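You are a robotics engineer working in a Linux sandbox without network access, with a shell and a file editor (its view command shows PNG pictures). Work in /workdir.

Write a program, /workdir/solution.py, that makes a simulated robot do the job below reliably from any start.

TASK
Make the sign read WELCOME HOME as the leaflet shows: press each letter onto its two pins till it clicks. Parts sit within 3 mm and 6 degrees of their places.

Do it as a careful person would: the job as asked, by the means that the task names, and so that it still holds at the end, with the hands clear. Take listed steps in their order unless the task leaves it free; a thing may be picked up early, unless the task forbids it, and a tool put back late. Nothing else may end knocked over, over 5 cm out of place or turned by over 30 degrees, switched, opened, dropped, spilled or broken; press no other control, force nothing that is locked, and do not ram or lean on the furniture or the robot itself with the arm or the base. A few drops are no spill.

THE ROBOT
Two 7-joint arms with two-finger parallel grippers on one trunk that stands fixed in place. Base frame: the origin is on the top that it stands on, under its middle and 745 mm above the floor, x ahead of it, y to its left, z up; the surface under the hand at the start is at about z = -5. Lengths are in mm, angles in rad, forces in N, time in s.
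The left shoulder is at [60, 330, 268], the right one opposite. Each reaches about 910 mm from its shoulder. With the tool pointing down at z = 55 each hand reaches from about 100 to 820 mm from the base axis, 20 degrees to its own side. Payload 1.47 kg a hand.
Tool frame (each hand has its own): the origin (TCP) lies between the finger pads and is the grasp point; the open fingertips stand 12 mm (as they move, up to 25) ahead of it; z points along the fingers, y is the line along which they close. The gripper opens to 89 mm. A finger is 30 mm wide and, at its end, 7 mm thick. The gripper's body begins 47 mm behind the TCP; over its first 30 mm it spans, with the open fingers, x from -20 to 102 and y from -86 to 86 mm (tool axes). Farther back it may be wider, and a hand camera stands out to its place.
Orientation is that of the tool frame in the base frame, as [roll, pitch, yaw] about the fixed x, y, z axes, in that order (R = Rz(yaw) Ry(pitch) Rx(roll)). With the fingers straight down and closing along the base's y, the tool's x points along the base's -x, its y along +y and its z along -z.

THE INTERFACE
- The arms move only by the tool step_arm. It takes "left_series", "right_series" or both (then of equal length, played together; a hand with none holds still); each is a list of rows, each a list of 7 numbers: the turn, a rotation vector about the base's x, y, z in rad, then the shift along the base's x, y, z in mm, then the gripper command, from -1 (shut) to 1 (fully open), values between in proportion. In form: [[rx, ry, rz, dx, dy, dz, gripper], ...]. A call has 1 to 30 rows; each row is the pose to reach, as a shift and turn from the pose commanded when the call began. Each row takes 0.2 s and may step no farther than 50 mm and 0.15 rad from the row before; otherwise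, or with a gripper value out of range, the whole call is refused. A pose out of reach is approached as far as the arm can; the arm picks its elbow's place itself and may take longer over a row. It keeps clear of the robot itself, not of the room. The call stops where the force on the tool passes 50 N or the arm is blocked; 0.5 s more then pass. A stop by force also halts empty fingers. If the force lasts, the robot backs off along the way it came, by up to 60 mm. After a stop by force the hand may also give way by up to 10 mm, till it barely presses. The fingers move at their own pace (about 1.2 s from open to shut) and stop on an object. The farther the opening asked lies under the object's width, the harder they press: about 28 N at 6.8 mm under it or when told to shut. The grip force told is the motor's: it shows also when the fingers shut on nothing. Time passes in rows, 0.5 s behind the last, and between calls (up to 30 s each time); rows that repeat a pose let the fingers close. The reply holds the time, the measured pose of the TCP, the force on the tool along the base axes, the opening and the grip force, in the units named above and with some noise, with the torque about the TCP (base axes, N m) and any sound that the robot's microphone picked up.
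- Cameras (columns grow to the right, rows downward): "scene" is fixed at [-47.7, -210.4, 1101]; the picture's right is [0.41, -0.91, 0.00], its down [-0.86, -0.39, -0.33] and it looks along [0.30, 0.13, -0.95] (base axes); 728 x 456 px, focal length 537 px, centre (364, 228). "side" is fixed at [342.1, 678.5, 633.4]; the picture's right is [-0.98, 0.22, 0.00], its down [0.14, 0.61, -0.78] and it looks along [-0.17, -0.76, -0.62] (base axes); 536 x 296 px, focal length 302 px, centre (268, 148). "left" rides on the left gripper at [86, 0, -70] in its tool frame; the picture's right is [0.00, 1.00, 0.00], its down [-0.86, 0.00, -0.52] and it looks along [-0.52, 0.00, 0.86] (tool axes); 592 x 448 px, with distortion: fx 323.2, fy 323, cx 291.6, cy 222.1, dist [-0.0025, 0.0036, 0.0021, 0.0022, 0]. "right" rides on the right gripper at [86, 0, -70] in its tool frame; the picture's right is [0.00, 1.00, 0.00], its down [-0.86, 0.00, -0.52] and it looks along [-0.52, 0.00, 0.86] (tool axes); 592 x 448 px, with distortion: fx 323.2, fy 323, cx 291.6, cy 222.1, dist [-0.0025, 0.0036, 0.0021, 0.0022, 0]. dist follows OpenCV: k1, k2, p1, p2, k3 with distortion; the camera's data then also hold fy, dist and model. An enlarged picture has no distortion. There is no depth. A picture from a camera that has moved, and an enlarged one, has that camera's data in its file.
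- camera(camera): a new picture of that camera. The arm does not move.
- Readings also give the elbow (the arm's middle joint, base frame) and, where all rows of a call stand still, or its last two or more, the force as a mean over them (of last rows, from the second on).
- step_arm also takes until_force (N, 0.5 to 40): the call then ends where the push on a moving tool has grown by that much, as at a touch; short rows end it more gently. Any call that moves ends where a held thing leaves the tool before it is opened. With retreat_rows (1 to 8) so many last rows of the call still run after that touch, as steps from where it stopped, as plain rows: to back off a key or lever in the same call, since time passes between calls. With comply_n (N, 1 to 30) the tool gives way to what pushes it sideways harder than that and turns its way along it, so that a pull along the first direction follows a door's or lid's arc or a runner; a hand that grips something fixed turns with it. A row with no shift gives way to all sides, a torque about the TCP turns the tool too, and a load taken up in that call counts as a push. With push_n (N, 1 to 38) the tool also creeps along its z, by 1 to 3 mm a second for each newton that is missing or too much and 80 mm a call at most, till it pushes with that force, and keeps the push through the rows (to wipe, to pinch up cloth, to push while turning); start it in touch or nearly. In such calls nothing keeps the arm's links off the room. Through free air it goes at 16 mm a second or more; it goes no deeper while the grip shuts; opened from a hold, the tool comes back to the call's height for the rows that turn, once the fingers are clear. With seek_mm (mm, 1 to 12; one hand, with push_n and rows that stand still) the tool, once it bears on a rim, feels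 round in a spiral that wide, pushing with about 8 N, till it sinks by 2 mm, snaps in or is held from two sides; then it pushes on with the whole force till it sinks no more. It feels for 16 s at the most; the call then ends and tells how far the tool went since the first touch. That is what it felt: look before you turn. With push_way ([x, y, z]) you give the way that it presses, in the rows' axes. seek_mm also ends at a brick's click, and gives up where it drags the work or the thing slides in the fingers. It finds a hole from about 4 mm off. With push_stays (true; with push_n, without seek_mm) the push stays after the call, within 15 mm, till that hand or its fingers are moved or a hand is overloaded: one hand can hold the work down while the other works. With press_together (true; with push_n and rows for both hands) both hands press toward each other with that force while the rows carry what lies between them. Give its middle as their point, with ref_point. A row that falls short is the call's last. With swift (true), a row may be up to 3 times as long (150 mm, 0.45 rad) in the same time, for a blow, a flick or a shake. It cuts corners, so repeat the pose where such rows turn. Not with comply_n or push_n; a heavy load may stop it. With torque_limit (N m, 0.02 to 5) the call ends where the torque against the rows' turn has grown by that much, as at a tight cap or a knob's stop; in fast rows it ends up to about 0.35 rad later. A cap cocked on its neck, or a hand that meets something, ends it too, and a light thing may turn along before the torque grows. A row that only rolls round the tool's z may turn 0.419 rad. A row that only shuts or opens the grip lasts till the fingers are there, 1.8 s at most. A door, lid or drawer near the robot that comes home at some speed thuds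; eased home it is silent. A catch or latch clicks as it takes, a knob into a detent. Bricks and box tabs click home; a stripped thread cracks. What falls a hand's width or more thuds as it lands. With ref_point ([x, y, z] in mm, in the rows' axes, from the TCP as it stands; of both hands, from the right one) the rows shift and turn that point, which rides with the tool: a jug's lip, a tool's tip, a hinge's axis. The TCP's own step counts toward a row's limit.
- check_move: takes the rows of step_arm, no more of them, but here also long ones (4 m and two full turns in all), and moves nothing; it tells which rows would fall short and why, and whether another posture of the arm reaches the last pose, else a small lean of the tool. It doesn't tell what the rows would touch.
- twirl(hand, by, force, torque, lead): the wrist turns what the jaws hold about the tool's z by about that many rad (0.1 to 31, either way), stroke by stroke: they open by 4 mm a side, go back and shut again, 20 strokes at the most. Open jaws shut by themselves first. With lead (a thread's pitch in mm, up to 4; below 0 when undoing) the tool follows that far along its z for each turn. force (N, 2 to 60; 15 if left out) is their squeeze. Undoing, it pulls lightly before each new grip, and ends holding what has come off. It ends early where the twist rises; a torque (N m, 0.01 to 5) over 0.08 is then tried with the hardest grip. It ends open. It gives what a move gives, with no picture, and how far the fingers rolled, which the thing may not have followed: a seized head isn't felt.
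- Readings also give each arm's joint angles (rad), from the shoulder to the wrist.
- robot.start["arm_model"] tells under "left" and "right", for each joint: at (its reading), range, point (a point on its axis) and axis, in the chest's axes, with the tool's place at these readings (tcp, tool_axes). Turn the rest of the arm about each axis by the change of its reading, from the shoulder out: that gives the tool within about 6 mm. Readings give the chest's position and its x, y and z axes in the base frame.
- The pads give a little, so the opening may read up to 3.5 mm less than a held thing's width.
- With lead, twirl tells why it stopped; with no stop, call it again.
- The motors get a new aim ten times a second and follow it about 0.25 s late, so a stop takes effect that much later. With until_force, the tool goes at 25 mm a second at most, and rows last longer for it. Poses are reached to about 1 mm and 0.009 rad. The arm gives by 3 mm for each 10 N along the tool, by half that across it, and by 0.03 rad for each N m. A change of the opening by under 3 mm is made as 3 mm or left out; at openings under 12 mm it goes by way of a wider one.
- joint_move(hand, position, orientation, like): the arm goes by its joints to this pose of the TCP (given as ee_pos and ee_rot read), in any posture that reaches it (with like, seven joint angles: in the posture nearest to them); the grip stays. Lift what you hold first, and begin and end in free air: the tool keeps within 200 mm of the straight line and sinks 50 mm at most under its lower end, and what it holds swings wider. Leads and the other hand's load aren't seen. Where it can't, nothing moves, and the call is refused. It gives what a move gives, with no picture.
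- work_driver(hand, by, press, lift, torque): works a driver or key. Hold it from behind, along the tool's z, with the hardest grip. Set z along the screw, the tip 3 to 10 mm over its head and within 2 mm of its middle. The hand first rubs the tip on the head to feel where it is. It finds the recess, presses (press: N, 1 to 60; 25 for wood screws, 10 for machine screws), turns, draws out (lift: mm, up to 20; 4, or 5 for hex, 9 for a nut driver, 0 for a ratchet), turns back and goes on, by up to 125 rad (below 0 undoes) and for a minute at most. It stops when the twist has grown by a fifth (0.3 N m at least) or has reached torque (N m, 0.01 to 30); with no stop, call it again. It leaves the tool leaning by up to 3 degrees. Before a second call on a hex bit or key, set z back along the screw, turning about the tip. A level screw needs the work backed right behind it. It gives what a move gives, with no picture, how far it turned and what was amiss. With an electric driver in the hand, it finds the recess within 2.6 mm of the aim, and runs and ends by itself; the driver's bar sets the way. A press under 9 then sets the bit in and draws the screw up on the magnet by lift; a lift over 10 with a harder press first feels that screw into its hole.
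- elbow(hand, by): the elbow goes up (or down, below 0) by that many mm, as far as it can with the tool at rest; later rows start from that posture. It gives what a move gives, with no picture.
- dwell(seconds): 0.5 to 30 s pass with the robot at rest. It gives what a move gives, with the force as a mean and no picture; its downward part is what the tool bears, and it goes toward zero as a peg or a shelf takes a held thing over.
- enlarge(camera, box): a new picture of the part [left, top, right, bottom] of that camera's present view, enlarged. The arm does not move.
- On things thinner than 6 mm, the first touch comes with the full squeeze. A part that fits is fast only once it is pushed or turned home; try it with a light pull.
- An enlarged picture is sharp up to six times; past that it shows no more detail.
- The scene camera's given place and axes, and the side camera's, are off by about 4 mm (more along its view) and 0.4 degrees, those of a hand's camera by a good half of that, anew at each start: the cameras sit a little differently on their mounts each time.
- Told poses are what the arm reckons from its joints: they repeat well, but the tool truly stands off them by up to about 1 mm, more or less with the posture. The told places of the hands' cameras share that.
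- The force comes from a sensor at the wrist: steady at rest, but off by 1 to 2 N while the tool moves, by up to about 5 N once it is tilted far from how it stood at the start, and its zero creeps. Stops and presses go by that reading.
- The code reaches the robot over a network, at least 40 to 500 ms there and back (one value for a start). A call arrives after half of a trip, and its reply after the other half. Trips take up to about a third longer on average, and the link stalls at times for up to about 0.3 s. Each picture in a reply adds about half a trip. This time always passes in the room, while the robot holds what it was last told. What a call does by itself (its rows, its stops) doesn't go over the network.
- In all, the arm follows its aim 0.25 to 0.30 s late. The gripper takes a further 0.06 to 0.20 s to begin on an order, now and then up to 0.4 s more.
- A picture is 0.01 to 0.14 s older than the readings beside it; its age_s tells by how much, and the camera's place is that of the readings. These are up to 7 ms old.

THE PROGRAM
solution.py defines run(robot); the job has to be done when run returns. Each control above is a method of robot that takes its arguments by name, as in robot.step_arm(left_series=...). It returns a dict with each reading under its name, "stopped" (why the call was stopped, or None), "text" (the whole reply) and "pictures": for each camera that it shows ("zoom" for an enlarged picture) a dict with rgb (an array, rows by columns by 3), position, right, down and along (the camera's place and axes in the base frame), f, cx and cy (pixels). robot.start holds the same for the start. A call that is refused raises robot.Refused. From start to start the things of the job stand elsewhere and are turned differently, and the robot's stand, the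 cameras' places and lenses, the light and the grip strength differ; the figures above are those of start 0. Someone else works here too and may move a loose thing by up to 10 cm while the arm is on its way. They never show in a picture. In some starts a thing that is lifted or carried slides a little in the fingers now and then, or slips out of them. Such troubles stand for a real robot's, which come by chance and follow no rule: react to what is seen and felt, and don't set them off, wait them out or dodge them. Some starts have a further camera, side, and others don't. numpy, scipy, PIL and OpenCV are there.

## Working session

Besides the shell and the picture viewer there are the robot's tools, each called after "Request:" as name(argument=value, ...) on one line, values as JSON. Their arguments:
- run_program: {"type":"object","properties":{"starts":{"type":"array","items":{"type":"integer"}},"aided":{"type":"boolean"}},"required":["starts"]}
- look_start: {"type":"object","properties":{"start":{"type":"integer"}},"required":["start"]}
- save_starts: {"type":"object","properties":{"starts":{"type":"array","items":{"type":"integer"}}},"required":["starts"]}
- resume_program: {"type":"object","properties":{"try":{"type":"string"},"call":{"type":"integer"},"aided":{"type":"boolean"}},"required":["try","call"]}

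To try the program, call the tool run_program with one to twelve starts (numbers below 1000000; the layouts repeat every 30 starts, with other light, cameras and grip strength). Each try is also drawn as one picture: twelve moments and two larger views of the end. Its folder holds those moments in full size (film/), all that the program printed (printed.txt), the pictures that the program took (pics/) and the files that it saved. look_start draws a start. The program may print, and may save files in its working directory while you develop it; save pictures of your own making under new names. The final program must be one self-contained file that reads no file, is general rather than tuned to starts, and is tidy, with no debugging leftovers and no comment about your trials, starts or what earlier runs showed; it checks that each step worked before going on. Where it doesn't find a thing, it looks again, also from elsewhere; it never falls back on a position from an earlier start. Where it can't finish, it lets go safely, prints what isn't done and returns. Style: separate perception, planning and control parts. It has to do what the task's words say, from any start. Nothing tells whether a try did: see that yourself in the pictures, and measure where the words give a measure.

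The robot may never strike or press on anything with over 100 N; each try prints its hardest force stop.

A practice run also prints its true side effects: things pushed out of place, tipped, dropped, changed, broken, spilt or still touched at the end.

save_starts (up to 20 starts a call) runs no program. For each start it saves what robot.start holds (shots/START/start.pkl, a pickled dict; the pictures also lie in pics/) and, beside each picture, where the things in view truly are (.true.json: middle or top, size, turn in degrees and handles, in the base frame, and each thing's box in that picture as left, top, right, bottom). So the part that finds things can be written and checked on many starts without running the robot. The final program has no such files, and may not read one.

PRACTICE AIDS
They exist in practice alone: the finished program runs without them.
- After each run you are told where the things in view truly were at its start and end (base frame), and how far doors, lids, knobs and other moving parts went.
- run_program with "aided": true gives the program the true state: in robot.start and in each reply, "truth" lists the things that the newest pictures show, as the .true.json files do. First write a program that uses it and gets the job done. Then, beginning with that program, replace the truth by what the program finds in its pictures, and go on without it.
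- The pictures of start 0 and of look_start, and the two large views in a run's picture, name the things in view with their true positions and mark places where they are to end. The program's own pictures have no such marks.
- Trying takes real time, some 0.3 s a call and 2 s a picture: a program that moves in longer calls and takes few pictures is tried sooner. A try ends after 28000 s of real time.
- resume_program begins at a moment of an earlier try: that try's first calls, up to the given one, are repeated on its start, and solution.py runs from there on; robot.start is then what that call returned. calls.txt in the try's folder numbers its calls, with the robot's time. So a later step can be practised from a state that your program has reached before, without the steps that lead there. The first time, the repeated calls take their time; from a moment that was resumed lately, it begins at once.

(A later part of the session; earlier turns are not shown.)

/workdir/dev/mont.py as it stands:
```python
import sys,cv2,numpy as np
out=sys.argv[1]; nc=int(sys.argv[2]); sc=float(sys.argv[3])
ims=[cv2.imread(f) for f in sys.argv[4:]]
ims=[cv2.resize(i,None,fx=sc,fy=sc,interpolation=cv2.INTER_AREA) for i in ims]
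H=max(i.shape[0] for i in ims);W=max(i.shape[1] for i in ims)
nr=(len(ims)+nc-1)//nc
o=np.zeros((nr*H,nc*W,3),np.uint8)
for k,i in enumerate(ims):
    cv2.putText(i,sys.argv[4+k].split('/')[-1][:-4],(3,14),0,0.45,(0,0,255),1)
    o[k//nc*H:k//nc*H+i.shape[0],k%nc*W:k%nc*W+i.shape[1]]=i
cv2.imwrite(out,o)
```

Request:
run_program(starts=[22])

```text
start 22: the program ran to its end; ended at 145 s after 95 calls; force stops 1, the hardest at 50 N; side effects: none; picture: runs/004_start22/film.png
truly, at the start (base frame, mm): sign board middle [305.0, -66.0, 5.0], turned -89.0 degrees; wooden w letter middle [319.0, -515.0, 0.0], turned 141.0 degrees; wooden e letter middle [110.0, -87.0, 0.0], turned 157.0 degrees; wooden l letter middle [440.0, -256.0, 0.0], turned -17.0 degrees; wooden c letter middle [409.0, 227.0, 0.0], turned -26.0 degrees; wooden o letter middle [240.0, -423.0, 0.0], turned 98.0 degrees; wooden m letter middle [527.0, 168.0, 0.0], turned -8.0 degrees; wooden e letter middle [352.0, -427.0, 0.0], turned 15.0 degrees; wooden h letter middle [529.0, 330.0, 0.0], turned -7.0 degrees; wooden o letter middle [267.0, 215.0, 0.0], turned 71.0 degrees; wooden m letter middle [544.0, -413.0, 0.0], turned 86.0 degrees; wooden e letter middle [246.0, 395.0, 0.0], turned -77.0 degrees; sign leaflet middle [597.0, -124.0, 124.0], turned -93.0 degrees
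truly, at the end (base frame, mm): sign board middle [305.0, -66.0, 5.0], turned -89.0 degrees; wooden w letter middle [319.0, -515.0, 0.0], turned 141.0 degrees; wooden e letter middle [110.0, -87.0, 0.0], turned 157.0 degrees; wooden l letter middle [440.0, -256.0, 0.0], turned -17.0 degrees; wooden c letter middle [409.0, 227.0, 0.0], turned -26.0 degrees; wooden o letter middle [240.0, -423.0, 0.0], turned 98.0 degrees; wooden m letter middle [525.0, 211.0, 0.0], turned -2.0 degrees; wooden e letter middle [352.0, -427.0, 0.0], turned 15.0 degrees; wooden h letter middle [529.0, 330.0, 0.0], turned -7.0 degrees; wooden o letter middle [267.0, 215.0, 0.0], turned 71.0 degrees; wooden m letter middle [544.0, -413.0, 0.0], turned 86.0 degrees; wooden e letter middle [246.0, 395.0, 0.0], turned -77.0 degrees
f base, trunk or arm so far': '76 N', 'stops so far': '1, the hardest at 50 N'} []
[10, -238, 20] {'stopped': None, 'text': 'left hand would fall short: row 1, 2 (row 1: joint 1, 7 at its end (1 is at the shoulder); short by 128.0 mm and 0.0 rad; no clear posture reaches the last pose from here; it does with the tool turned by [-0.07, -0.524, 0.0] rad about the base axes)', 'left hand would fall short': 'row 1, 2 (row 1: joint 1, 7 at its end (1 is at the shoulder); short by 128.0 mm and 0.0 rad; no clear posture reaches the last pose from here; it does with the tool turned by [-0.07, -0.524, 0.0] rad about the base axes)', 'pictures': {}}
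[60, -100, 20] {'stopped': None, 'text': 'left hand would fall short: row 2 (row 2: joint 1, 7 at its end (1 is at the shoulder); short by 121.0 mm and 0.0 rad; another posture of the arm reaches the last pose)', 'left hand would fall short': 'row 2 (row 2: joint 1, 7 at its end (1 is at the shoulder); short by 121.0 mm and 0.0 rad; another posture of the arm reaches the last pose)', 'pictures': {}}
[0, 0, 100] {'stopped': None, 'text': "left hand would fall short: row 1, 2 (row 1: the arm would meet the robot's body; short by 41.0 mm and 0.0 rad; no clear posture reaches the last pose from here)", 'left hand would fall short': "row 1, 2 (row 1: the arm would meet the robot's body; short by 41.0 mm and 0.0 rad; no clear posture reaches the last pose from here)", 'pictures': {}}
[95, 129, 20] {'stopped': None, 'text': 'every row is in reach', 'every row is in reach': '', 'pictures': {}}
[100, 210, 20] {'stopped': None, 'text': "left hand would fall short: row 1, 2 (row 1: the arm would meet the robot's body; short by 23.0 mm and 0.0 rad; no clear posture reaches the last pose from here; it does with the tool turned by [0.419, 0.314, 0.0] rad about the base axes)", 'left hand would fall short': "row 1, 2 (row 1: the arm would meet the robot's body; short by 23.0 mm and 0.0 rad; no clear posture reaches the last pose from here; it does with the tool turned by [0.419, 0.314, 0.0] rad about the base axes)", 'pictures': {}}
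[300, -500, 20] {'stopped': None, 'text': 'left hand would fall short: row 1, 2 (row 1: joint 1, 7 at its end (1 is at the shoulder); short by 392.0 mm and 0.0 rad; no clear posture reaches the last pose from here)', 'left hand would fall short': 'row 1, 2 (row 1: joint 1, 7 at its end (1 is at the shoulder); short by 392.0 mm and 0.0 rad; no clear posture reaches the last pose from here)', 'pictures': {}}
```

```bash
cd /workdir/runs/004_start22; grep -E "^ t" printed.txt | cut -c1-420 | sed 's/joints allow a turn about the tool.s z of//'; python3 - <<'E'
import pickle,cv2,glob
for f in glob.glob('*.pkl'):
    cv2.imwrite(f[:-4]+'.png',pickle.load(open(f,'rb'))['pic']['rgb'][...,::-1])
E
python3 ../../dev/mont.py /workdir/dev/m.png 4 0.75 L_*.png mast*.png sc.png sd.png
```

```text
 t 2.2 [330.0, -450.3, 299.9] [3.142, 0.0, -3.141] F [0.1, 0.2, 0.2] T [-0.03, 0.02, 0.0] w 88.9 0.0 [0.763, -1.011, -0.738, 2.342, -0.607, 1.649, -2.883] None {"right ": [6.283, -1.047]} []
 t 4.3 [329.6, 330.4, 299.3] [-3.14, 0.0, 3.14] F [0.2, -0.2, 0.3] T [0.02, 0.05, 0.0] w 88.9 0.0 [0.773, -0.881, -0.513, 2.433, -0.389, 1.525, -2.697] None {"left ": [1.571, -6.283]} []
 t 6.9 [356.8, -515.7, 93.1] [-3.138, -0.543, 3.14] F [-0.1, -0.1, -0.2] T [0.03, 0.01, 0.0] w 88.9 0.0 [1.473, -0.846, -1.714, 2.136, -0.84, 1.635, -2.899] None {"right ": [6.283, -0.349]} []
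 t 10.2 [390.0, -426.8, 94.0] [3.138, -0.542, -3.14] F [-0.1, -0.1, -0.1] T [0.02, 0.0, -0.02] w 88.9 0.2 [1.686, -0.867, -1.719, 2.122, -0.752, 1.611, -2.717] None {"right ": [6.283, -0.524]} []
 t 14.6 [563.9, -415.8, 96.4] [3.136, -0.546, -3.135] F [0.0, -0.2, -0.2] T [0.02, 0.01, -0.01] w 88.9 0.0 [2.347, -1.11, -1.986, 1.286, -0.82, 1.866, -2.813] stopped in row 5 (right hand): the force on the tool passed its limit at 50 N (the readings are from after the stop); the commanded pose is now the measured one {"right ": [6.283, -0.349], 'the right wrist leant on somet
 t 18.4 [477.4, -256.2, 93.1] [-3.141, -0.543, 3.141] F [0.0, 0.1, -0.1] T [0.0, 0.01, 0.01] w 88.9 0.0 [2.285, -1.026, -1.827, 1.784, -0.695, 1.648, -2.421] None {"right ": [5.934, -0.873], 'hardest press of base, trunk or arm so far': '76 N', 'stops so far': '1, the hardest at 50 N'} []
 t 23.2 [299.4, -450.0, 299.9] [-3.14, 0.0, 3.14] F [0.0, 0.2, -0.1] T [-0.02, 0.0, 0.0] w 88.9 0.0 [0.955, -1.292, -0.717, 2.37, -0.728, 1.883, -2.69] None {"right ": [6.283, -1.047], 'hardest press of base, trunk or arm so far': '76 N', 'stops so far': '1, the hardest at 50 N'} []
 t 26.5 [566.5, 329.9, 93.1] [3.141, -0.539, 3.14] F [0.4, 1.0, 0.4] T [-0.1, 0.03, 0.08] w 88.9 0.1 [2.578, -0.93, -2.271, 1.354, -0.534, 1.691, -2.794] None {"left ": [0.349, -6.109], 'hardest press of base, trunk or arm so far': '76 N', 'stops so far': '1, the hardest at 50 N'} []
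 t 31.2 [565.8, 168.9, 93.7] [3.141, -0.538, 3.14] F [0.2, 0.7, 0.2] T [-0.07, 0.02, 0.06] w 88.9 0.0 [2.834, -1.044, -2.178, 1.227, -0.525, 1.71, -2.532] None {"left ": [0.698, -5.76], 'hardest press of base, trunk or arm so far': '76 N', 'stops so far': '1, the hardest at 50 N'} []
 t 35.7 [446.4, 226.6, 93.6] [3.135, -0.546, -3.14] F [-0.1, 0.8, 0.3] T [-0.09, -0.03, 0.06] w 88.9 0.0 [2.377, -0.742, -2.004, 1.923, -0.447, 1.457, -2.522] None {"left ": [1.047, -5.934], 'hardest press of base, trunk or arm so far': '76 N', 'stops so far': '1, the hardest at 50 N'} []
 t 39.3 [304.8, 215.2, 93.5] [3.14, -0.532, 3.141] F [-0.1, 0.8, 0.0] T [-0.09, 0.0, 0.06] w 88.9 0.0 [1.859, -0.524, -1.529, 2.475, -0.309, 1.23, -2.487] None {"left ": [1.396, -5.934], 'hardest press of base, trunk or arm so far': '76 N', 'stops so far': '1, the hardest at 50 N'} []
 t 44.1 [299.6, 328.3, 299.0] [-3.136, 0.002, 3.141] F [-0.1, 0.4, 0.1] T [-0.05, -0.01, 0.0] w 88.9 0.0 [1.056, -1.138, -0.588, 2.468, -0.532, 1.71, -2.443] None {"left ": [1.745, -6.283], 'hardest press of base, trunk or arm so far': '76 N', 'stops so far': '1, the hardest at 50 N'} []
 t 47.9 [230.3, -64.8, 261.2] [3.138, 0.002, 3.14] F [0.5, 0.2, 0.2] T [-0.02, 0.08, 0.0] w 88.9 0.2 [1.466, -0.157, -0.284, 2.107, -0.049, 1.187, -1.939] None {"left ": [1.047, -5.061], 'hardest press of base, trunk or arm so far': '76 N', 'stops so far': '1, the hardest at 50 N'} []
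 t 53.9 [304.5, 59.8, 200.7] [-3.141, -0.004, 1.569] F [0.0, 0.2, 0.5] T [-0.04, 0.01, -0.01] w 88.9 0.1 [2.346, -1.155, -1.127, 2.356, -0.972, 1.566, -3.061] None {"left ": [0.0, -6.283], 'hardest press of base, trunk or arm so far': '76 N', 'stops so far': '1, the hardest at 50 N'} []
 t 60.5 [306.2, -129.3, 200.2] [-3.138, 0.004, -2.206] F [0.3, 0.3, 0.5] T [-0.04, 0.04, 0.0] w 88.9 0.0 [3.06, -0.826, -1.611, 1.824, -0.852, 1.374, -0.555] None {'left hand out of reach, approached as far as the arm can': 'row 19 (row 19: joint 1 at its end (1 is at the shoulder); short by 10.0 mm and 0.122 rad)', "left ": [2.443, -3.665], 'hardest press of base, trunk or ar
 t 64.9 [288.7, 49.7, 80.3] [3.138, -0.003, -3.141] F [0.4, 0.3, 0.3] T [-0.05, 0.05, 0.01] w 88.9 0.1 [2.402, -1.094, -1.463, 2.51, -1.19, 1.255, -1.408] None {"left ": [1.745, -5.061], 'hardest press of base, trunk or arm so far': '76 N', 'stops so far': '1, the hardest at 50 N'} []
 t 68.5 [290.4, -60.0, 79.3] [-3.141, -0.002, -3.14] F [0.4, 0.5, 0.0] T [-0.07, 0.07, 0.0] w 88.9 0.0 [2.845, -1.07, -1.621, 2.194, -1.175, 1.25, -1.321] None {"left ": [1.745, -4.712], 'hardest press of base, trunk or arm so far': '76 N', 'stops so far': '1, the hardest at 50 N'} []
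 t 71.8 [290.8, -121.2, 79.8] [-3.14, -0.002, -3.14] F [0.1, 0.5, 0.5] T [-0.06, 0.02, 0.0] w 88.9 0.0 [3.06, -1.239, -1.614, 1.977, -1.278, 1.401, -1.276] None {'left hand out of reach, approached as far as the arm can': 'row 2 (row 2: joint 1 at its end (1 is at the shoulder); short by 12.0 mm and 0.0 rad)', "left ": [1.745, -4.363], 'hardest press of base, trunk or arm so f
 t 77.0 [305.3, -99.9, 79.8] [-3.14, 0.005, 1.567] F [0.4, 0.1, 0.3] T [-0.01, 0.05, 0.0] w 88.9 0.0 [2.978, -1.347, -1.543, 2.023, -1.358, 1.494, -2.861] None {"left ": [0.175, -6.109], 'hardest press of base, trunk or arm so far': '76 N', 'stops so far': '1, the hardest at 50 N'} []
 t 81.5 [304.8, 59.3, 78.8] [-3.14, 0.002, 1.571] F [0.3, 0.3, 0.5] T [-0.04, 0.06, 0.0] w 88.9 0.0 [2.402, -1.395, -1.426, 2.487, -1.349, 1.517, -2.958] None {"left ": [0.0, -6.283], 'hardest press of base, trunk or arm so far': '76 N', 'stops so far': '1, the hardest at 50 N'} []
 t 89.2 [304.9, -28.9, 80.2] [-3.14, -0.004, -1.943] F [0.3, 0.4, 0.5] T [-0.04, 0.04, 0.0] w 88.9 0.0 [2.717, -1.079, -1.585, 2.264, -1.189, 1.25, -0.168] None {"left ": [2.967, -3.665], 'hardest press of base, trunk or arm so far': '76 N', 'stops so far': '1, the hardest at 50 N'} []
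 t 94.3 [299.8, 330.1, 300.3] [3.14, 0.003, 3.14] F [0.3, 0.3, 0.1] T [-0.06, 0.04, 0.01] w 88.9 0.0 [1.798, -1.637, -0.597, 2.372, -0.803, 2.241, -1.869] None {"left ": [1.745, -6.283], 'hardest press of base, trunk or arm so far': '76 N', 'stops so far': '1, the hardest at 50 N'} []
 t 97.0 [229.8, -65.9, 259.5] [-3.136, 0.002, -3.142] F [-0.3, 0.3, 0.4] T [-0.03, -0.05, -0.01] w 88.9 0.1 [1.375, -0.586, -0.305, 2.454, -0.18, 1.262, -1.967] None {"right ": [6.109, -2.094], 'hardest press of base, trunk or arm so far': '76 N', 'stops so far': '1, the hardest at 50 N'} []
 t 102.3 [305.6, -199.9, 200.2] [3.138, -0.007, -1.573] F [0.0, -0.1, 0.1] T [0.0, 0.0, -0.01] w 88.9 0.1 [2.196, -1.824, -0.873, 2.541, -1.101, 2.169, -3.061] None {"right ": [6.283, 0.0], 'hardest press of base, trunk or arm so far': '76 N', 'stops so far': '1, the hardest at 50 N'} []
 t 109.1 [305.2, -0.4, 199.7] [-3.136, 0.002, 1.937] F [-0.2, 0.0, 0.0] T [-0.02, -0.03, 0.0] w 88.9 0.1 [2.557, -1.056, -1.243, 2.21, -0.967, 1.504, -0.246] None {"right ": [3.84, -2.967], 'hardest press of base, trunk or arm so far': '76 N', 'stops so far': '1, the hardest at 50 N'} []
 t 113.8 [289.1, -170.0, 80.5] [3.136, -0.003, -3.14] F [-0.4, 0.1, 0.1] T [-0.02, -0.05, 0.0] w 88.9 0.1 [1.92, -1.525, -1.333, 2.766, -1.33, 1.611, -1.59] None {"right ": [6.283, -1.396], 'hardest press of base, trunk or arm so far': '76 N', 'stops so far': '1, the hardest at 50 N'} []
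 t 117.2 [290.4, -60.4, 79.3] [-3.14, 0.003, 3.138] F [-0.2, 0.1, 0.3] T [-0.04, -0.04, 0.0] w 88.9 0.1 [2.407, -1.421, -1.41, 2.52, -1.356, 1.545, -1.344] None {"right ": [5.061, -1.745], 'hardest press of base, trunk or arm so far': '76 N', 'stops so far': '1, the hardest at 50 N'} []
 t 120.7 [290.1, 50.4, 79.9] [-3.133, 0.0, 3.14] F [-0.5, -0.1, 0.4] T [0.0, -0.08, 0.0] w 88.9 0.1 [2.826, -1.367, -1.494, 2.201, -1.358, 1.52, -1.253] None {"right ": [4.712, -1.745], 'hardest press of base, trunk or arm so far': '76 N', 'stops so far': '1, the hardest at 50 N'} []
 t 125.9 [304.6, -30.0, 79.8] [3.14, -0.003, -1.571] F [-0.2, 0.2, 0.3] T [-0.05, -0.02, 0.0] w 88.9 0.0 [2.539, -1.504, -1.415, 2.403, -1.408, 1.63, -2.902] None {"right ": [6.283, -0.175], 'hardest press of base, trunk or arm so far': '76 N', 'stops so far': '1, the hardest at 50 N'} []
 t 129.7 [304.0, -148.1, 81.1] [3.142, 0.002, -1.572] F [-0.2, 0.2, 0.1] T [-0.04, -0.03, 0.0] w 88.9 0.1 [2.173, -2.021, -1.288, 2.672, -1.539, 2.094, -3.065] None {'right hand out of reach, approached as far as the arm can': 'row 4 (row 4: joint 2, 7 at its end (1 is at the shoulder); short by 10.0 mm and 0.0 rad)', "right ": [6.109, 0.0], 'hardest press of base, trunk or ar
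 t 134.8 [299.6, -450.6, 299.8] [3.133, 0.003, 3.135] F [-0.3, -0.2, -0.1] T [0.01, -0.05, -0.01] w 88.9 0.0 [1.316, -1.59, -0.665, 2.321, -0.864, 2.19, -2.41] None {"right ": [6.283, -1.047], 'hardest press of base, trunk or arm so far': '76 N', 'stops so far': '1, the hardest at 50 N'} []
 t 138.6 [322.8, 230.6, 337.9] [3.138, 0.002, 1.166] F [0.1, 0.4, 0.0] T [-0.04, 0.02, 0.01] w 88.9 0.0 [2.829, -1.799, -0.316, 2.077, -0.888, 2.735, -3.061] None {'left hand out of reach, approached as far as the arm can': "row 15 (row 15: the arm would meet the robot's body; short by 4.0 mm and 0.07 rad)", "left ": [0.0, -6.283], 'hardest press of base, trunk or arm so far':
 t 139.9 [321.8, 230.6, 340.8] [-3.14, 0.019, 1.15] F [0.3, 0.2, 0.4] T [-0.02, 0.05, 0.0] w 88.9 0.1 [2.831, -1.798, -0.309, 2.065, -0.88, 2.73, -3.07] None {'left hand out of reach, approached as far as the arm can': "row 1 (row 1: the arm would meet the robot's body; short by 14.0 mm and 0.105 rad)", "left ": [0.0, -6.283], 'hardest press of base, trunk or arm so far': '76 
 t 141.2 [321.9, 230.7, 340.7] [-3.14, 0.019, 1.15] F [0.3, 0.1, 0.4] T [-0.01, 0.05, 0.01] w 88.9 0.1 [2.831, -1.798, -0.309, 2.065, -0.88, 2.73, -3.07] None {'left hand out of reach, approached as far as the arm can': "row 1 (row 1: the arm would meet the robot's body; short by 7.0 mm and 0.122 rad)", "left ": [0.0, -6.283], 'hardest press of base, trunk or arm so far': '76 
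 t 143.4 [325.8, 212.9, 238.4] [-3.138, 0.005, 1.422] F [0.5, -0.1, 0.0] T [0.02, 0.09, 0.01] w 88.9 0.0 [2.557, -2.014, -0.59, 2.375, -1.112, 2.545, -3.061] None {'left hand out of reach, approached as far as the arm can': 'row 3 (row 3: joint 2, 7 at its end (1 is at the shoulder); short by 11.0 mm and 0.017 rad)', "left ": [0.0, -6.283], 'hardest press of base, trunk or arm
```

View /workdir/dev/m.png

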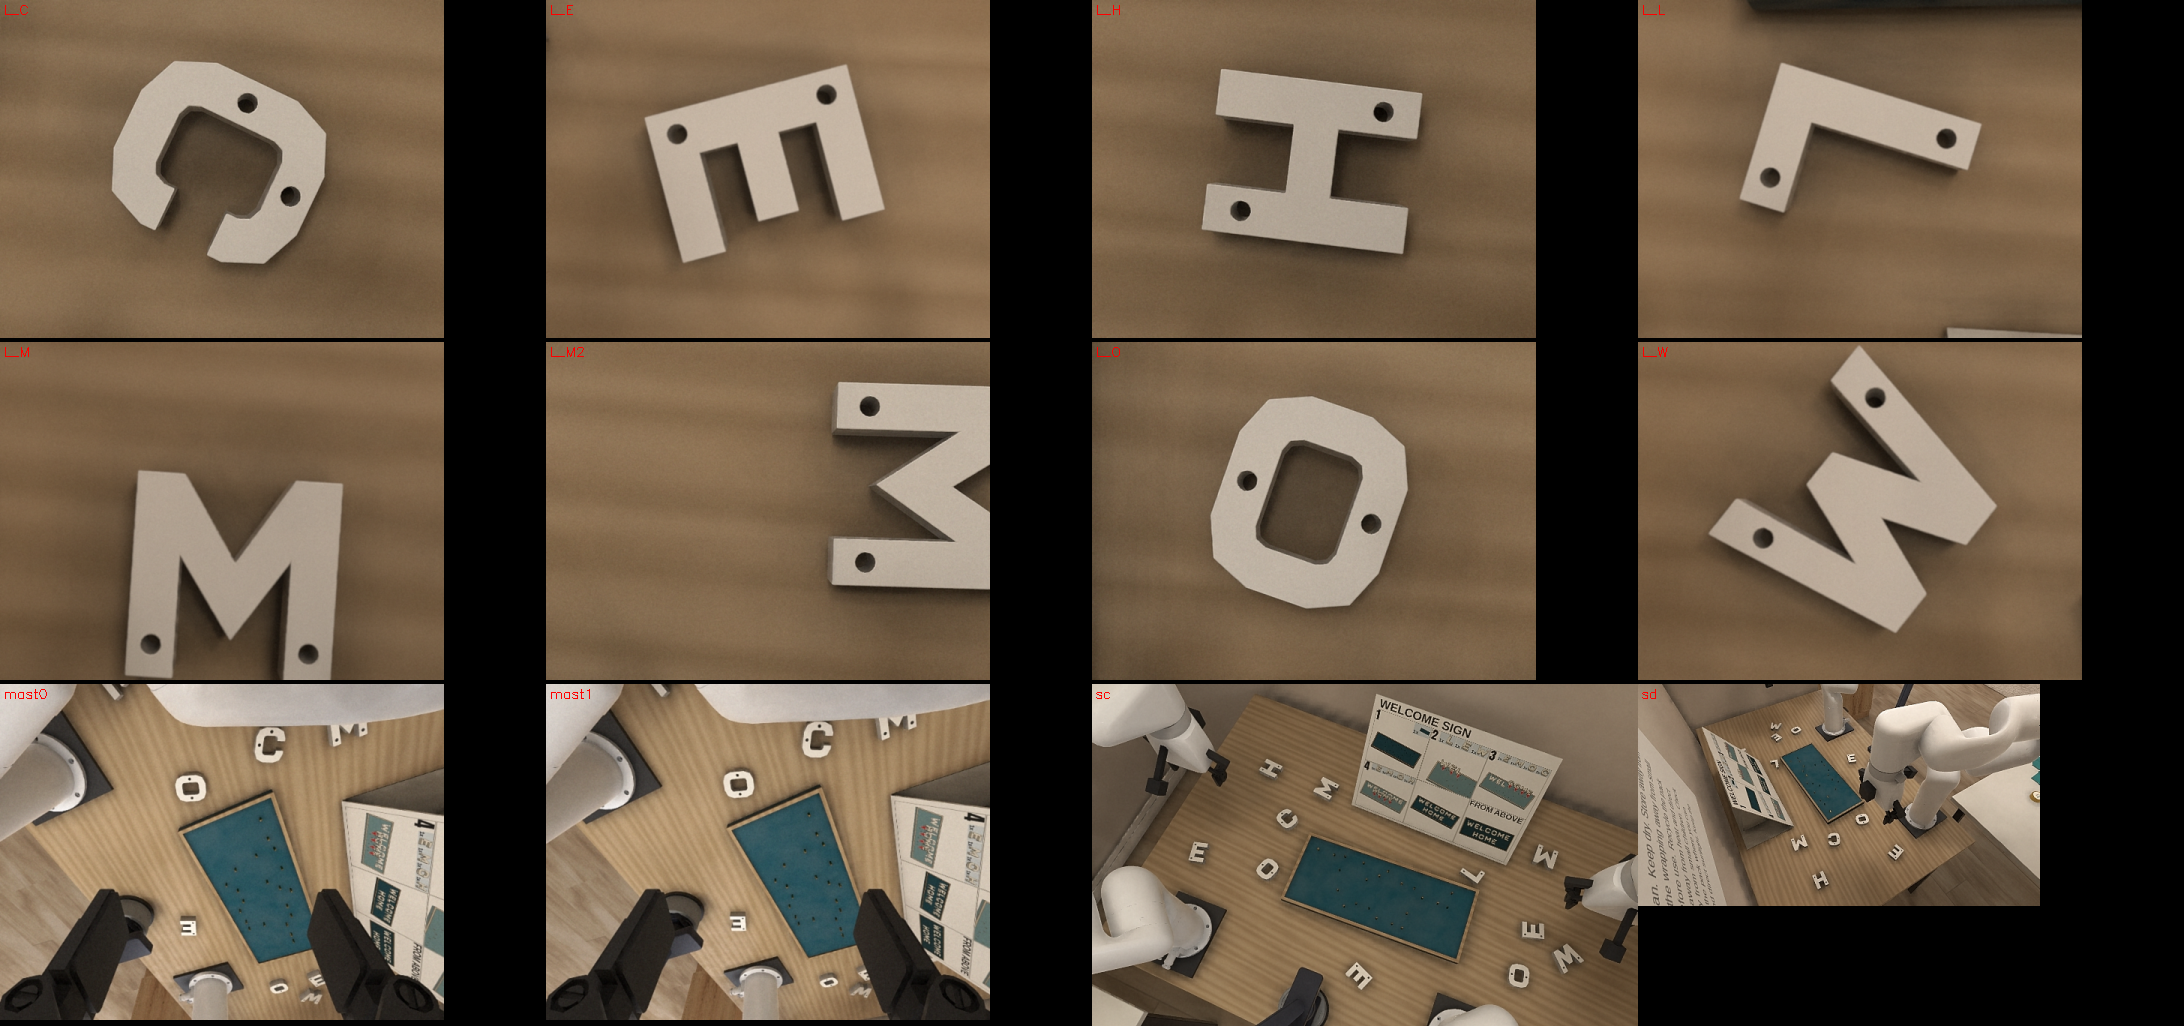

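```bash
cd /workdir/runs/004_start22; grep leant printed.txt | head -1 | cut -c 300-900; cat > ../../dev/rect_letters.py <<'E'
import pickle,cv2,numpy as np
np.set_printoptions(precision=2,suppress=True,linewidth=200)
def proj(p,P):
    d=P-p['position']; z=d@p['along']
    return np.stack([p['cx']+p['f']*(d@p['right'])/z,p['cy']+p['f']*(d@p['down'])/z],-1)
outs=[]
for n,a,b,y,w in [('W',319,-515,141,58),('E',352,-427,15,36),('M',544,-413,86,50),('L',440,-256,-17,34),('H',529,330,-7,40),('C',409,227,-26,44),('O',267,215,71,44)]:
    p=pickle.load(open(f'/workdir/runs/004_start22/L_{n}.pkl','rb'))['pic']
    S=10; y=np.radians(y); c=np.array([a,b],float); sc=1
    for it in range(3):
        u,v=np.meshgrid((np.arange(701)-350)/S*sc,-(np.arange(701)-350)/S*sc)
        P=np.stack([c[0]+u*np.cos(y)-v*np.sin(y),c[1]+u*np.sin(y)+v*np.cos(y),u*0+8],-1)
        m=proj(p,P).astype(np.float32)
        im=cv2.remap(p['rgb'],m[...,0],m[...,1],cv2.INTER_CUBIC)
        B=cv2.GaussianBlur(im[...,2].astype(np.float32),(0,0),1)
        hi=np.percentile(B,90); lo=np.percentile(B,35)
        mask=(B>(hi*.56+lo*.44)).astype(np.uint8)
        cs,h=cv2.findContours(mask,cv2.RETR_CCOMP,cv2.CHAIN_APPROX_NONE)
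        cs=sorted(cs,key=cv2.contourArea,reverse=True)
        pts=(cs[0][:,0]-350.)*[1,-1]/S
        best=None
        for dy in np.radians(np.arange(-2,2,.02)):
            q=pts@np.array([[np.cos(dy),-np.sin(dy)],[np.sin(dy),np.cos(dy)]])
            hgt=np.ptp(q[:,1])+(np.ptp(q[:,0]) if n!='W' else 0)
            if n=='L': hgt=np.std(q[(pts[:,0]<-14)&(abs(pts[:,1])<20),0])
            if best is None or hgt<best[0]:best=(hgt,dy,q)
        _,dy,q=best; y+=dy; mid=(q.max(0)+q.min(0))/2*sc
        c+=[mid[0]*np.cos(y)-mid[1]*np.sin(y),mid[0]*np.sin(y)+mid[1]*np.cos(y)]
        sc*=(np.ptp(q[:,1 if n!='M' else 0]))/50
    print(n,c,np.degrees(y),sc,np.ptp(q,axis=0))
    for k in cs:
        A=cv2.contourArea(k)/S/S
        if A<5:continue
        q=(k[:,0]-350.)*[1,-1]/S+[w/2,25]
        if A<40: print('  hole',q.mean(0),'d',2*np.sqrt(A/np.pi))
        else: print('  poly',np.round((cv2.approxPolyDP(k,3,True)[:,0]-350.)*[1,-1]/S+[w/2,25],1).tolist())
    outs.append(im[...,::-1])
outs.append(outs[0]*0)
cv2.imwrite('/workdir/dev/m.png',cv2.resize(np.vstack([np.hstack(outs[:4]),np.hstack(outs[4:])]),None,fx=.5,fy=.5,interpolation=cv2.INTER_AREA))
E
python3 ../../dev/rect_letters.py; python3 ../../dev/mont.py /workdir/dev/m2.png 3 1 B_left_1.png B_left_4.png B_right_15.png
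```

```text
now the measured one {"right joints allow a turn about the tool's z of": [6.283, -0.349], 'the right wrist leant on something, up to 89 N': '', 'hardest press of base, trunk or arm so far': '76 N', 'stops so far': '1, the hardest at 50 N', 'stopped in row 5 (right hand)': 'the force on the tool passed its limit at 50 N (the readings are from after the stop); the commanded pose is now the measured one'} []
W [ 318.66 -515.09] 141.36 1.0196405762991196 [57.6 50. ]
  poly [[0.4, 49.9], [0.5, 47.4], [9.5, 0.3], [21.4, 0.2], [29.0, 19.7], [36.5, 0.2], [48.4, 0.2], [57.8, 49.8], [47.1, 49.8], [41.5, 18.2], [33.7, 38.9], [23.9, 38.6], [16.5, 18.2], [10.9, 49.7]]
  hole [ 7.4  39.04] d 5.1151806072031905
  hole [50.47 39.01] d 5.096477873256914
E [ 352.14 -428.13] 14.860000000000008 1.0244318787215894 [35.8 50. ]
  poly [[0.3, 49.9], [0.2, 0.1], [35.7, 0.1], [35.8, 10.5], [11.5, 10.7], [11.7, 20.0], [30.9, 20.2], [30.8, 29.9], [11.7, 30.0], [11.5, 39.3], [35.7, 39.5], [35.9, 49.8]]
  hole [5.87 6.53] d 5.0317361165962105
  hole [ 5.86 43.49] d 5.0019153385524175
M [ 544.21 -413.14] 86.50000000000001 1.0196018263530207 [50.  49.8]
  poly [[0.1, 49.8], [0.3, 0.2], [11.4, 0.3], [11.6, 29.8], [25.0, 10.4], [38.4, 29.7], [38.6, 1.7], [49.9, 2.4], [49.7, 49.9], [38.5, 49.8], [25.1, 29.2], [23.9, 30.4], [11.4, 49.8]]
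  hole [5.79 7.95] d 5.131334503335673
  hole [44.2   7.96] d 5.12512749186656
L [ 438.96 -256.63] -16.919999999999995 1.024815277011241 [33.92 50.03]
  poly [[0.2, 49.9], [0.2, 0.3], [33.8, 0.2], [33.8, 11.0], [11.6, 11.2], [11.5, 49.7]]
  hole [27.07  5.62] d 5.005096207133718
  hole [ 5.89 42.99] d 4.9738359798252505
  hole [49.46 58.54] d 2.5780439141949367
H [528.7  329.99] -6.999999999999996 0.986 [40. 50.]
  poly [[0.3, 50.0], [0.1, 0.2], [11.3, 0.1], [11.6, 19.5], [26.4, 19.6], [28.3, 19.5], [28.7, 18.6], [28.7, 0.1], [39.8, 0.0], [39.9, 49.9], [28.7, 49.9], [28.7, 32.0], [28.3, 30.4], [12.8, 30.4], [11.3, 30.8], [11.3, 49.9]]
  hole [34.26  8.95] d 5.142488244434724
  hole [ 5.78 41.07] d 5.124506377219443
C [408.32 226.87] -25.739999999999995 0.9884832700487163 [43.9 50. ]
  poly [[4.4, 45.8], [0.1, 36.2], [0.1, 14.1], [4.2, 4.4], [14.7, 0.0], [29.9, 0.0], [39.7, 4.2], [44.0, 14.1], [44.0, 17.5], [43.6, 18.0], [32.8, 17.9], [32.7, 15.0], [31.6, 12.4], [28.9, 10.9], [15.4, 10.9], [12.4, 12.5], [11.4, 15.1], [11.4, 35.1], [12.5, 37.7], [15.2, 39.1], [28.4, 39.3], [31.4, 37.8], [32.6, 35.1], [32.9, 32.1], [43.7, 32.2], [43.9, 36.2], [39.8, 45.6], [30.7, 49.7], [29.1, 50.0], [13.9, 49.9]]
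  hole [22.   44.55] d 5.14620078606455
  hole [ 5.8  25.02] d 5.138773020654568
O [266.43 214.56] 71.0 0.9880000000000001 [44. 50.]
  poly [[4.4, 45.8], [0.0, 35.8], [0.0, 14.5], [4.1, 4.4], [14.1, 0.0], [29.9, 0.0], [39.7, 4.2], [43.9, 13.8], [44.0, 32.4], [43.9, 36.1], [39.7, 45.7], [29.7, 50.0], [14.0, 49.9]]
  poly [[12.7, 37.9], [15.7, 39.2], [23.1, 39.3], [28.4, 39.2], [31.5, 37.7], [32.7, 34.6], [32.6, 14.9], [31.0, 11.9], [27.9, 10.8], [15.3, 10.9], [12.5, 12.2], [11.4, 14.9], [11.4, 35.1]]
  hole [38.26 24.99] d 5.140011726956917
  hole [ 5.75 24.98] d 5.123885187281137
```

View /workdir/dev/m.png

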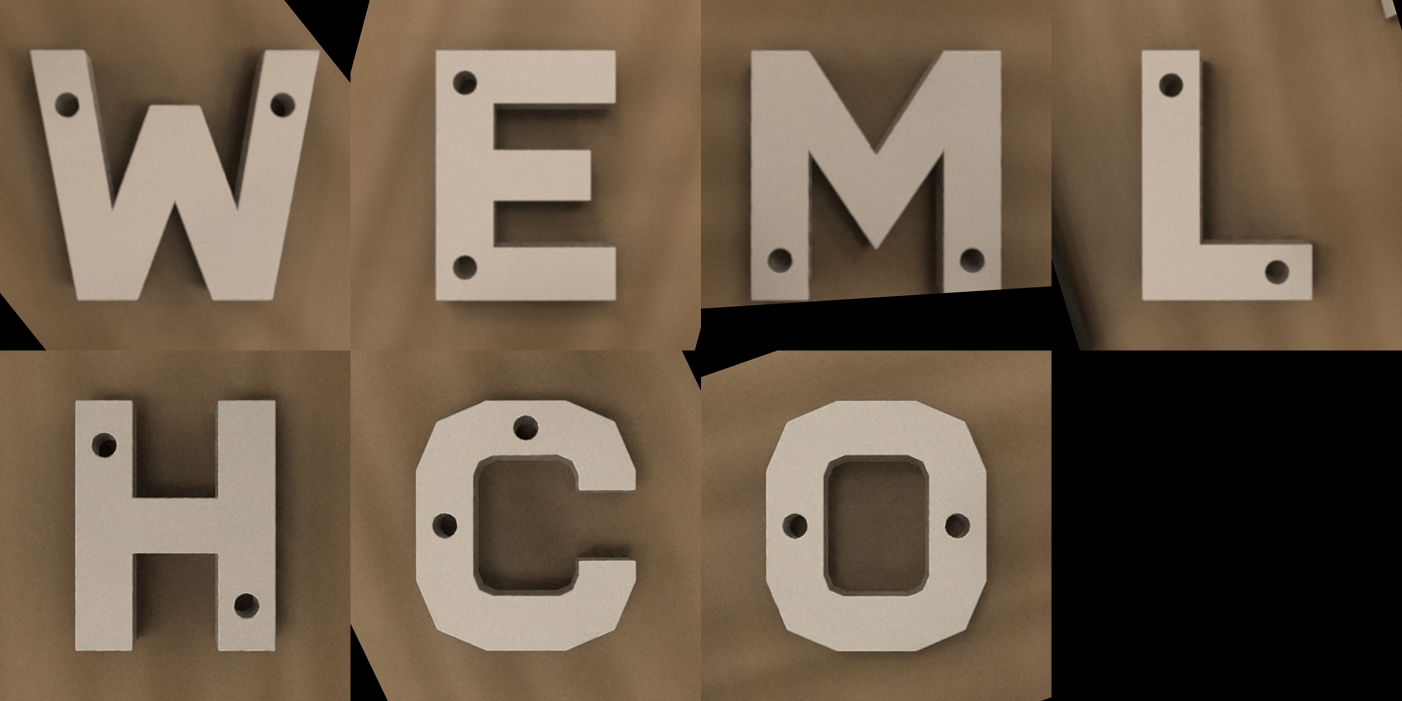

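View /workdir/dev/m2.png

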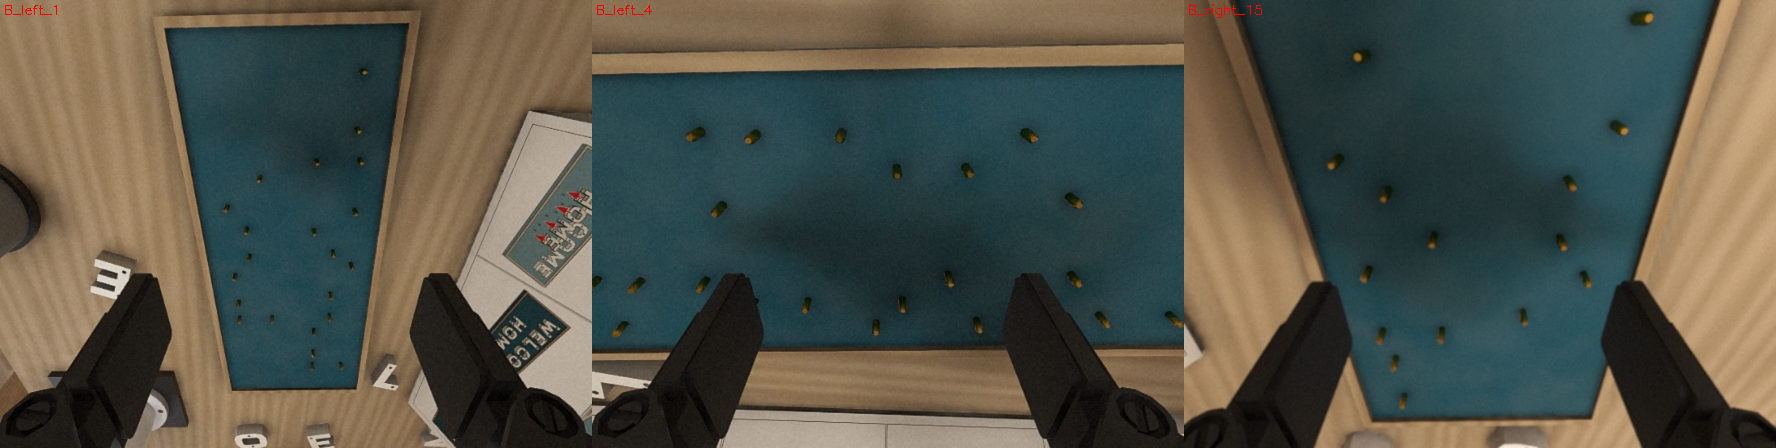

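```bash
cd /workdir; cat > dev/ba.py <<'E'
import pickle,cv2,glob,numpy as np
from scipy.optimize import least_squares
from scipy.spatial.transform import Rotation as Rot
np.set_printoptions(precision=2,suppress=True,linewidth=200)
Wd=dict(W=58,E=36,L=34,C=44,O=44,M=50,H=40)
H=dict(W=[(7.45,39),(50.55,39)],E=[(5.75,6.5),(5.75,43.5)],L=[(5.75,43),(27,5.5)],C=[(5.75,25),(22,44.5)],O=[(5.75,25),(38.25,25)],M=[(5.75,8),(44.25,8)],H=[(5.75,41),(34.25,9)])
def rays(p,uv):
    K=np.array([[p['f'],0,p['cx']],[0,p['fy'],p['cy']],[0,0,1]])
    n=cv2.undistortPoints(uv.reshape(-1,1,2).astype(float),K,p['dist'])[:,0]
    return n
views=[]
for f in sorted(glob.glob('runs/004_start22/B_*.pkl')):
    d=pickle.load(open(f,'rb')); p=d['pic']; h=f.split('_')[-2]
    rgb=p['rgb'].astype(np.float32)
    bg=cv2.medianBlur(p['rgb'],41).astype(np.float32)
    teal=(bg[...,2]>bg[...,0]*1.3)
    a=1-rgb[...,2]/np.maximum(bg[...,2],1)
    n,lab,st,ce=cv2.connectedComponentsWithStats(((cv2.GaussianBlur(a,(0,0),.8)>.4)&teal).astype(np.uint8))
    uv=[]
    for i in range(1,n):
        if not 8<st[i,4]<400: continue
        m=cv2.dilate((lab==i).astype(np.uint8),np.ones((5,5),np.uint8))>0
        w=np.clip((a-.15)/.5,0,1)*m
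        ys,xs=np.nonzero(m); uv.append([(xs*w[m]).sum()/w.sum(),(ys*w[m]).sum()/w.sum()])
    uv=np.array(uv); nn=rays(p,uv)
    Rc=np.stack([p['right'],p['down'],p['along']],1)
    dd=np.c_[nn,np.ones(len(nn))]@Rc.T
    P=p['position']+dd*((13-p['position'][2])/dd[:,2:])
    y=np.radians(-89); q=(P[:,:2]-[305,-66])@np.array([[np.cos(y),-np.sin(y)],[np.sin(y),np.cos(y)]])
    st_=d['state']; Rt=Rot.from_euler('xyz',st_[h+'_ee_rot']).as_matrix()
    print(f[-14:],Rt.T@(p['position']-st_[h+'_ee_pos']),Rot.from_matrix(Rt.T@Rc).as_rotvec()*100, len(uv))
    views.append(dict(h=h,p=p,n=nn,q=q,Rc=Rot.from_matrix(Rc).as_matrix(),f=f))
    if 'left_0' in f: print(q[np.lexsort((q[:,0],q[:,1]<0))].T)
pickle.dump(views,open('dev/views.pkl','wb'))
E
python3 dev/ba.py
```

```text
2/B_left_0.pkl [ 85.1    0.32 -70.4 ] [-42.61 -42.71 152.83] 32
[[-207.38 -207.36 -179.05 -167.61 -136.37 -110.61 -110.37 -107.56  -62.04  -40.92  -15.72    0.54   40.8    57.68   72.76   97.46  112.09  135.46  160.    160.32  191.2  -207.66 -207.52  -96.22
   -68.33  -43.9   -11.87   12.49   50.07   74.64   74.9   211.2 ]
 [  25.04    0.29   53.81   80.97   53.58   21.35   57.91   81.04   57.47   20.18   39.69   59.03   39.55   80.54   39.44   22.63   80.54   22.56   20.97   58.04   80.71  -58.9   -19.19  -27.51
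   -59.29  -43.63  -44.17  -60.68  -60.67  -62.04  -25.35  -14.94]]
2/B_left_1.pkl [ 84.98   0.41 -70.16] [-42.74 -42.65 152.86] 28
2/B_left_2.pkl [ 85.08   0.43 -70.64] [-42.55 -42.47 152.86] 29
2/B_left_3.pkl [ 84.71   0.39 -70.25] [-42.58 -42.6  152.9 ] 21
2/B_left_4.pkl [ 84.84   0.62 -70.53] [-42.62 -42.75 152.77] 28
2/B_left_5.pkl [ 85.04   0.42 -70.33] [-42.58 -42.71 152.82] 26
2/B_left_6.pkl [ 85.05   0.51 -70.53] [-42.66 -42.52 152.89] 28
2/B_left_7.pkl [ 84.86   0.69 -70.47] [-42.6  -42.57 152.86] 37
2/B_left_8.pkl [ 84.68   0.22 -70.16] [-42.66 -42.64 152.75] 26
B_right_10.pkl [ 85.34  -0.93 -70.83] [-42.52 -42.53 152.77] 28
B_right_11.pkl [ 85.37  -0.48 -70.9 ] [-42.63 -42.69 152.83] 26
B_right_12.pkl [ 85.31  -0.71 -70.65] [-42.58 -42.7  152.94] 18
B_right_13.pkl [ 85.69  -0.64 -70.86] [-42.62 -42.71 152.85] 30
B_right_14.pkl [ 85.5   -0.76 -70.7 ] [-42.67 -42.65 152.98] 17
B_right_15.pkl [ 85.51  -1.06 -70.84] [-42.58 -42.5  152.99] 26
B_right_16.pkl [ 85.58  -0.63 -70.66] [-42.62 -42.65 152.87] 31
/B_right_9.pkl [ 85.32  -0.66 -71.04] [-42.52 -42.55 152.96] 27
```

```bash
cd /workdir; cat > dev/ba2.py <<'E'
import pickle,cv2,glob,numpy as np
from scipy.optimize import least_squares
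from scipy.spatial.transform import Rotation as Rot
np.set_printoptions(precision=2,suppress=True,linewidth=200)
Wd=dict(W=58,E=36,L=34,C=44,O=44,M=50,H=40)
H=dict(W=[(7.45,39),(50.55,39)],E=[(5.75,6.5),(5.75,43.5)],L=[(5.75,43),(27,5.5)],C=[(5.75,25),(22,44.5)],O=[(5.75,25),(38.25,25)],M=[(5.75,8),(44.25,8)],H=[(5.75,41),(34.25,9)])
pins=[]
for word,y in (('WELCOME',17),('HOME',-67)):
    x=-(sum(Wd[c] for c in word)+12*(len(word)-1))/2
    for c in word:
        pins+=[(x+a,y+b) for a,b in H[c]]; x+=Wd[c]+12
pins=np.array(pins)
V=pickle.load(open('dev/views.pkl','rb'))
for v in V:
    D=np.linalg.norm(v['q'][:,None]-pins[None],axis=2)
    j=np.nonzero(D.min(0)<7)[0]; v['j']=j; v['o']=v['n'][D.argmin(0)[j]]
def res(x,free,fs,pv):
    b=x[:4]; out=[]
    pp=pins+(x[18:62].reshape(-1,2) if free else 0)
    c,s=np.cos(b[3]),np.sin(b[3])
    P=np.c_[pp@np.array([[c,s],[-s,c]])+b[:2],np.full(22,b[2])]
    for k,v in enumerate(V):
        e=x[4:11] if v['h']=='left' else x[11:18]
        w=x[62+6*k:68+6*k]*pv
        X=((P[v['j']]-v['p']['position']-w[:3])@Rot.from_rotvec(w[3:]/1000).as_matrix()@v['Rc']-e[:3])@Rot.from_rotvec(e[3:6]/1000).as_matrix()
        out.append(((X[:,:2]/X[:,2:]*(1+e[6]*fs/100)-v['o'])*323).ravel())
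    return np.concatenate(out+[x[18:62]*.3,x[62:]*.2,x[4:18]*.02])
for free,fs,pv in ((0,0,0),(0,1,0),(1,1,0),(1,1,1),(0,0,1)):
    x=np.zeros(62+6*len(V)); x[:4]=305,-66,13,np.radians(-89)
    r=least_squares(res,x,args=(free,fs,pv),loss='soft_l1',f_scale=.3)
    n=sum(2*len(v['j']) for v in V)
    print(free,fs,pv,'med',np.median(abs(r.fun[:n])),r.x[:4],r.x[4:11],r.x[11:18])
    if free and pv: print(r.x[18:62].reshape(-1,2).T)
    if pv and free: print(r.x[62:].reshape(-1,6).T)
E
python3 dev/ba2.py
```

```text
0 0 0 med 0.6904896101997 [304.89 -65.89  -3.67  -1.55] [-0.47 -6.41 13.22  1.16  4.8   0.46 -0.  ] [-0.58 -8.45 18.66 -4.19  7.86  2.28  0.  ]
0 1 0 med 0.610605501304081 [305.02 -65.87  18.55  -1.55] [-0.6   5.01 -9.3  -0.34  5.69  0.42  2.  ] [-0.57  3.24 -4.32 -4.33  7.26  2.49  2.21]
1 1 0 med 0.22188144814511876 [304.82 -65.95   3.08  -1.55] [-0.47 -2.97  5.75  0.87  4.81  0.99  0.28] [-0.37 -4.86 11.34 -3.38  7.11  2.6   0.37]
1 1 1 med 0.10918813611397582 [304.91 -65.71  13.89  -1.55] [-0.24  3.   -1.93  1.41  4.54 -0.08  0.67] [ 0.21  1.85  4.8  -0.21  4.6   1.59  0.15]
[[-0.79 -1.46 -0.76 -0.64 -0.27 -0.48  0.22 -0.    0.53  0.07  0.96  0.47  1.07  1.17 -0.44 -0.85  0.03 -0.42  0.35 -0.14  0.71  0.72]
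 [-0.37 -0.44 -0.05 -0.54 -0.61 -0.08 -0.37 -0.66 -0.39 -0.43 -0.23 -0.3  -0.18 -0.82  0.62  0.95  0.82  0.71  0.93  0.91  0.93  0.41]]
[[ 0.34 -0.09 -0.06 -0.   -0.19 -0.17 -0.1   0.01 -0.06 -0.15  0.16 -0.33 -0.67 -0.38  0.36  0.38  1.12]
 [ 0.29 -0.46  0.61 -1.32  0.01  0.76  0.92 -0.68 -0.75  1.01 -0.27  1.59  0.11 -1.27 -1.22  0.26  0.3 ]
 [-0.38 -0.2   0.02  0.51  0.12 -0.02  0.01 -0.24  0.22 -0.38 -0.17  0.22 -0.01  0.22  0.36  0.08 -0.35]
 [ 0.09  0.37 -0.86  1.41 -0.05 -0.34  1.46 -0.52  1.43 -0.13  1.94 -1.23 -0.89  0.54 -0.45  0.74  1.2 ]
 [ 1.02 -0.04 -0.34  0.81 -0.2  -3.19 -1.03  0.43 -1.12  0.04 -0.62 -0.02 -2.8  -0.27 -0.28 -0.43  0.96]
 [ 0.1   0.11  0.44 -0.5  -0.42  0.53  0.62 -0.27 -0.57  0.57 -0.46  0.42 -0.64 -0.92  0.38  0.72 -0.12]]
0 0 1 med 0.45514042256323195 [305.89 -65.75  20.05  -1.55] [ 0.09  6.77 -6.01  2.86  3.77 -2.93  0.  ] [-0.09  5.43 -0.22 -1.08  3.76 -0.49 -0.  ]
```

```bash
cd /workdir; python3 - <<'E'
import pickle,cv2,numpy as np
np.set_printoptions(precision=1,suppress=True,linewidth=200)
ims=[]
for s in range(30):
    d=pickle.load(open(f'shots/{s}/start.pkl','rb'))
    p=d['pictures']['side']
    im=p['rgb'][...,::-1].copy(); cv2.putText(im,str(s)+str(p['position']),(5,18),0,.5,(0,0,255),1); ims.append(cv2.resize(im,(400,221),interpolation=cv2.INTER_AREA))
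cv2.imwrite('dev/m.png',np.vstack([np.hstack(ims[i:i+5]) for i in range(0,30,5)]))
from scipy.spatial.transform import Rotation as Rot
for s in (0,7):
  d=pickle.load(open(f'shots/{s}/start.pkl','rb'))
  for h in ('left','right'):
    m=d['arm_model'][h]; P=np.array(m['point']+[m['tcp']]); A=np.array(m['axis']+m['tool_axes'])
    for j in range(7):
        R=Rot.from_rotvec(-A[j]/np.linalg.norm(A[j])*m['at'][j]).as_matrix()
        P[j+1:]=(P[j+1:]-P[j])@R.T+P[j]; A[j+1:]=A[j+1:]@R.T
    print(h,P.round(1).tolist(),A.round(2).tolist())
E
```

```text
left [[60.0, 330.0, 0.0], [60.0, 330.0, 0.0], [60.0, 330.0, 293.1], [112.5, 329.9, 293.0], [35.0, 329.9, 635.5], [35.0, 329.9, 635.5], [-41.0, 330.0, 732.5], [-41.0, 330.1, 882.3]] [[0.0, 0.0, -1.0], [-0.0, 1.0, 0.0], [-0.0, 0.0, -1.0], [0.0, 1.0, 0.0], [-0.0, -0.0, -1.0], [-0.0, 1.0, 0.0], [0.0, 0.0, -1.0], [-1.0, 0.0, -0.0], [-0.0, -1.0, -0.0], [-0.0, -0.0, 1.0]]
right [[60.0, -330.0, 0.0], [60.0, -330.0, 0.0], [60.1, -330.0, 293.0], [112.6, -330.1, 293.1], [35.2, -330.0, 635.5], [35.2, -330.0, 635.5], [-40.8, -330.0, 732.6], [-40.8, -329.9, 882.4]] [[0.0, 0.0, 1.0], [-0.0, 1.0, 0.0], [0.0, 0.0, 1.0], [-0.0, 1.0, -0.0], [0.0, 0.0, 1.0], [-0.0, 1.0, -0.0], [0.0, 0.0, 1.0], [-1.0, -0.0, 0.0], [0.0, -1.0, 0.0], [0.0, 0.0, 1.0]]
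left [[60.0, 330.0, 0.0], [60.0, 330.0, 0.0], [60.0, 330.0, 293.1], [112.5, 330.0, 293.0], [35.0, 330.0, 635.5], [35.0, 330.0, 635.5], [-41.1, 329.9, 732.6], [-41.0, 330.0, 882.4]] [[0.0, 0.0, -1.0], [-0.0, 1.0, 0.0], [0.0, 0.0, -1.0], [-0.0, 1.0, 0.0], [0.0, 0.0, -1.0], [-0.0, 1.0, 0.0], [-0.0, -0.0, -1.0], [-1.0, -0.0, 0.0], [0.0, -1.0, 0.0], [0.0, 0.0, 1.0]]
right [[60.0, -330.0, 0.0], [60.0, -330.0, 0.0], [60.0, -330.0, 293.0], [112.5, -330.0, 293.0], [35.0, -330.0, 635.5], [35.0, -330.0, 635.5], [-41.0, -330.0, 732.5], [-41.1, -329.9, 882.3]] [[0.0, 0.0, 1.0], [-0.0, 1.0, 0.0], [-0.0, -0.0, 1.0], [0.0, 1.0, 0.0], [0.0, 0.0, 1.0], [0.0, 1.0, 0.0], [0.0, 0.0, 1.0], [-1.0, 0.0, 0.0], [-0.0, -1.0, 0.0], [0.0, 0.0, 1.0]]
```

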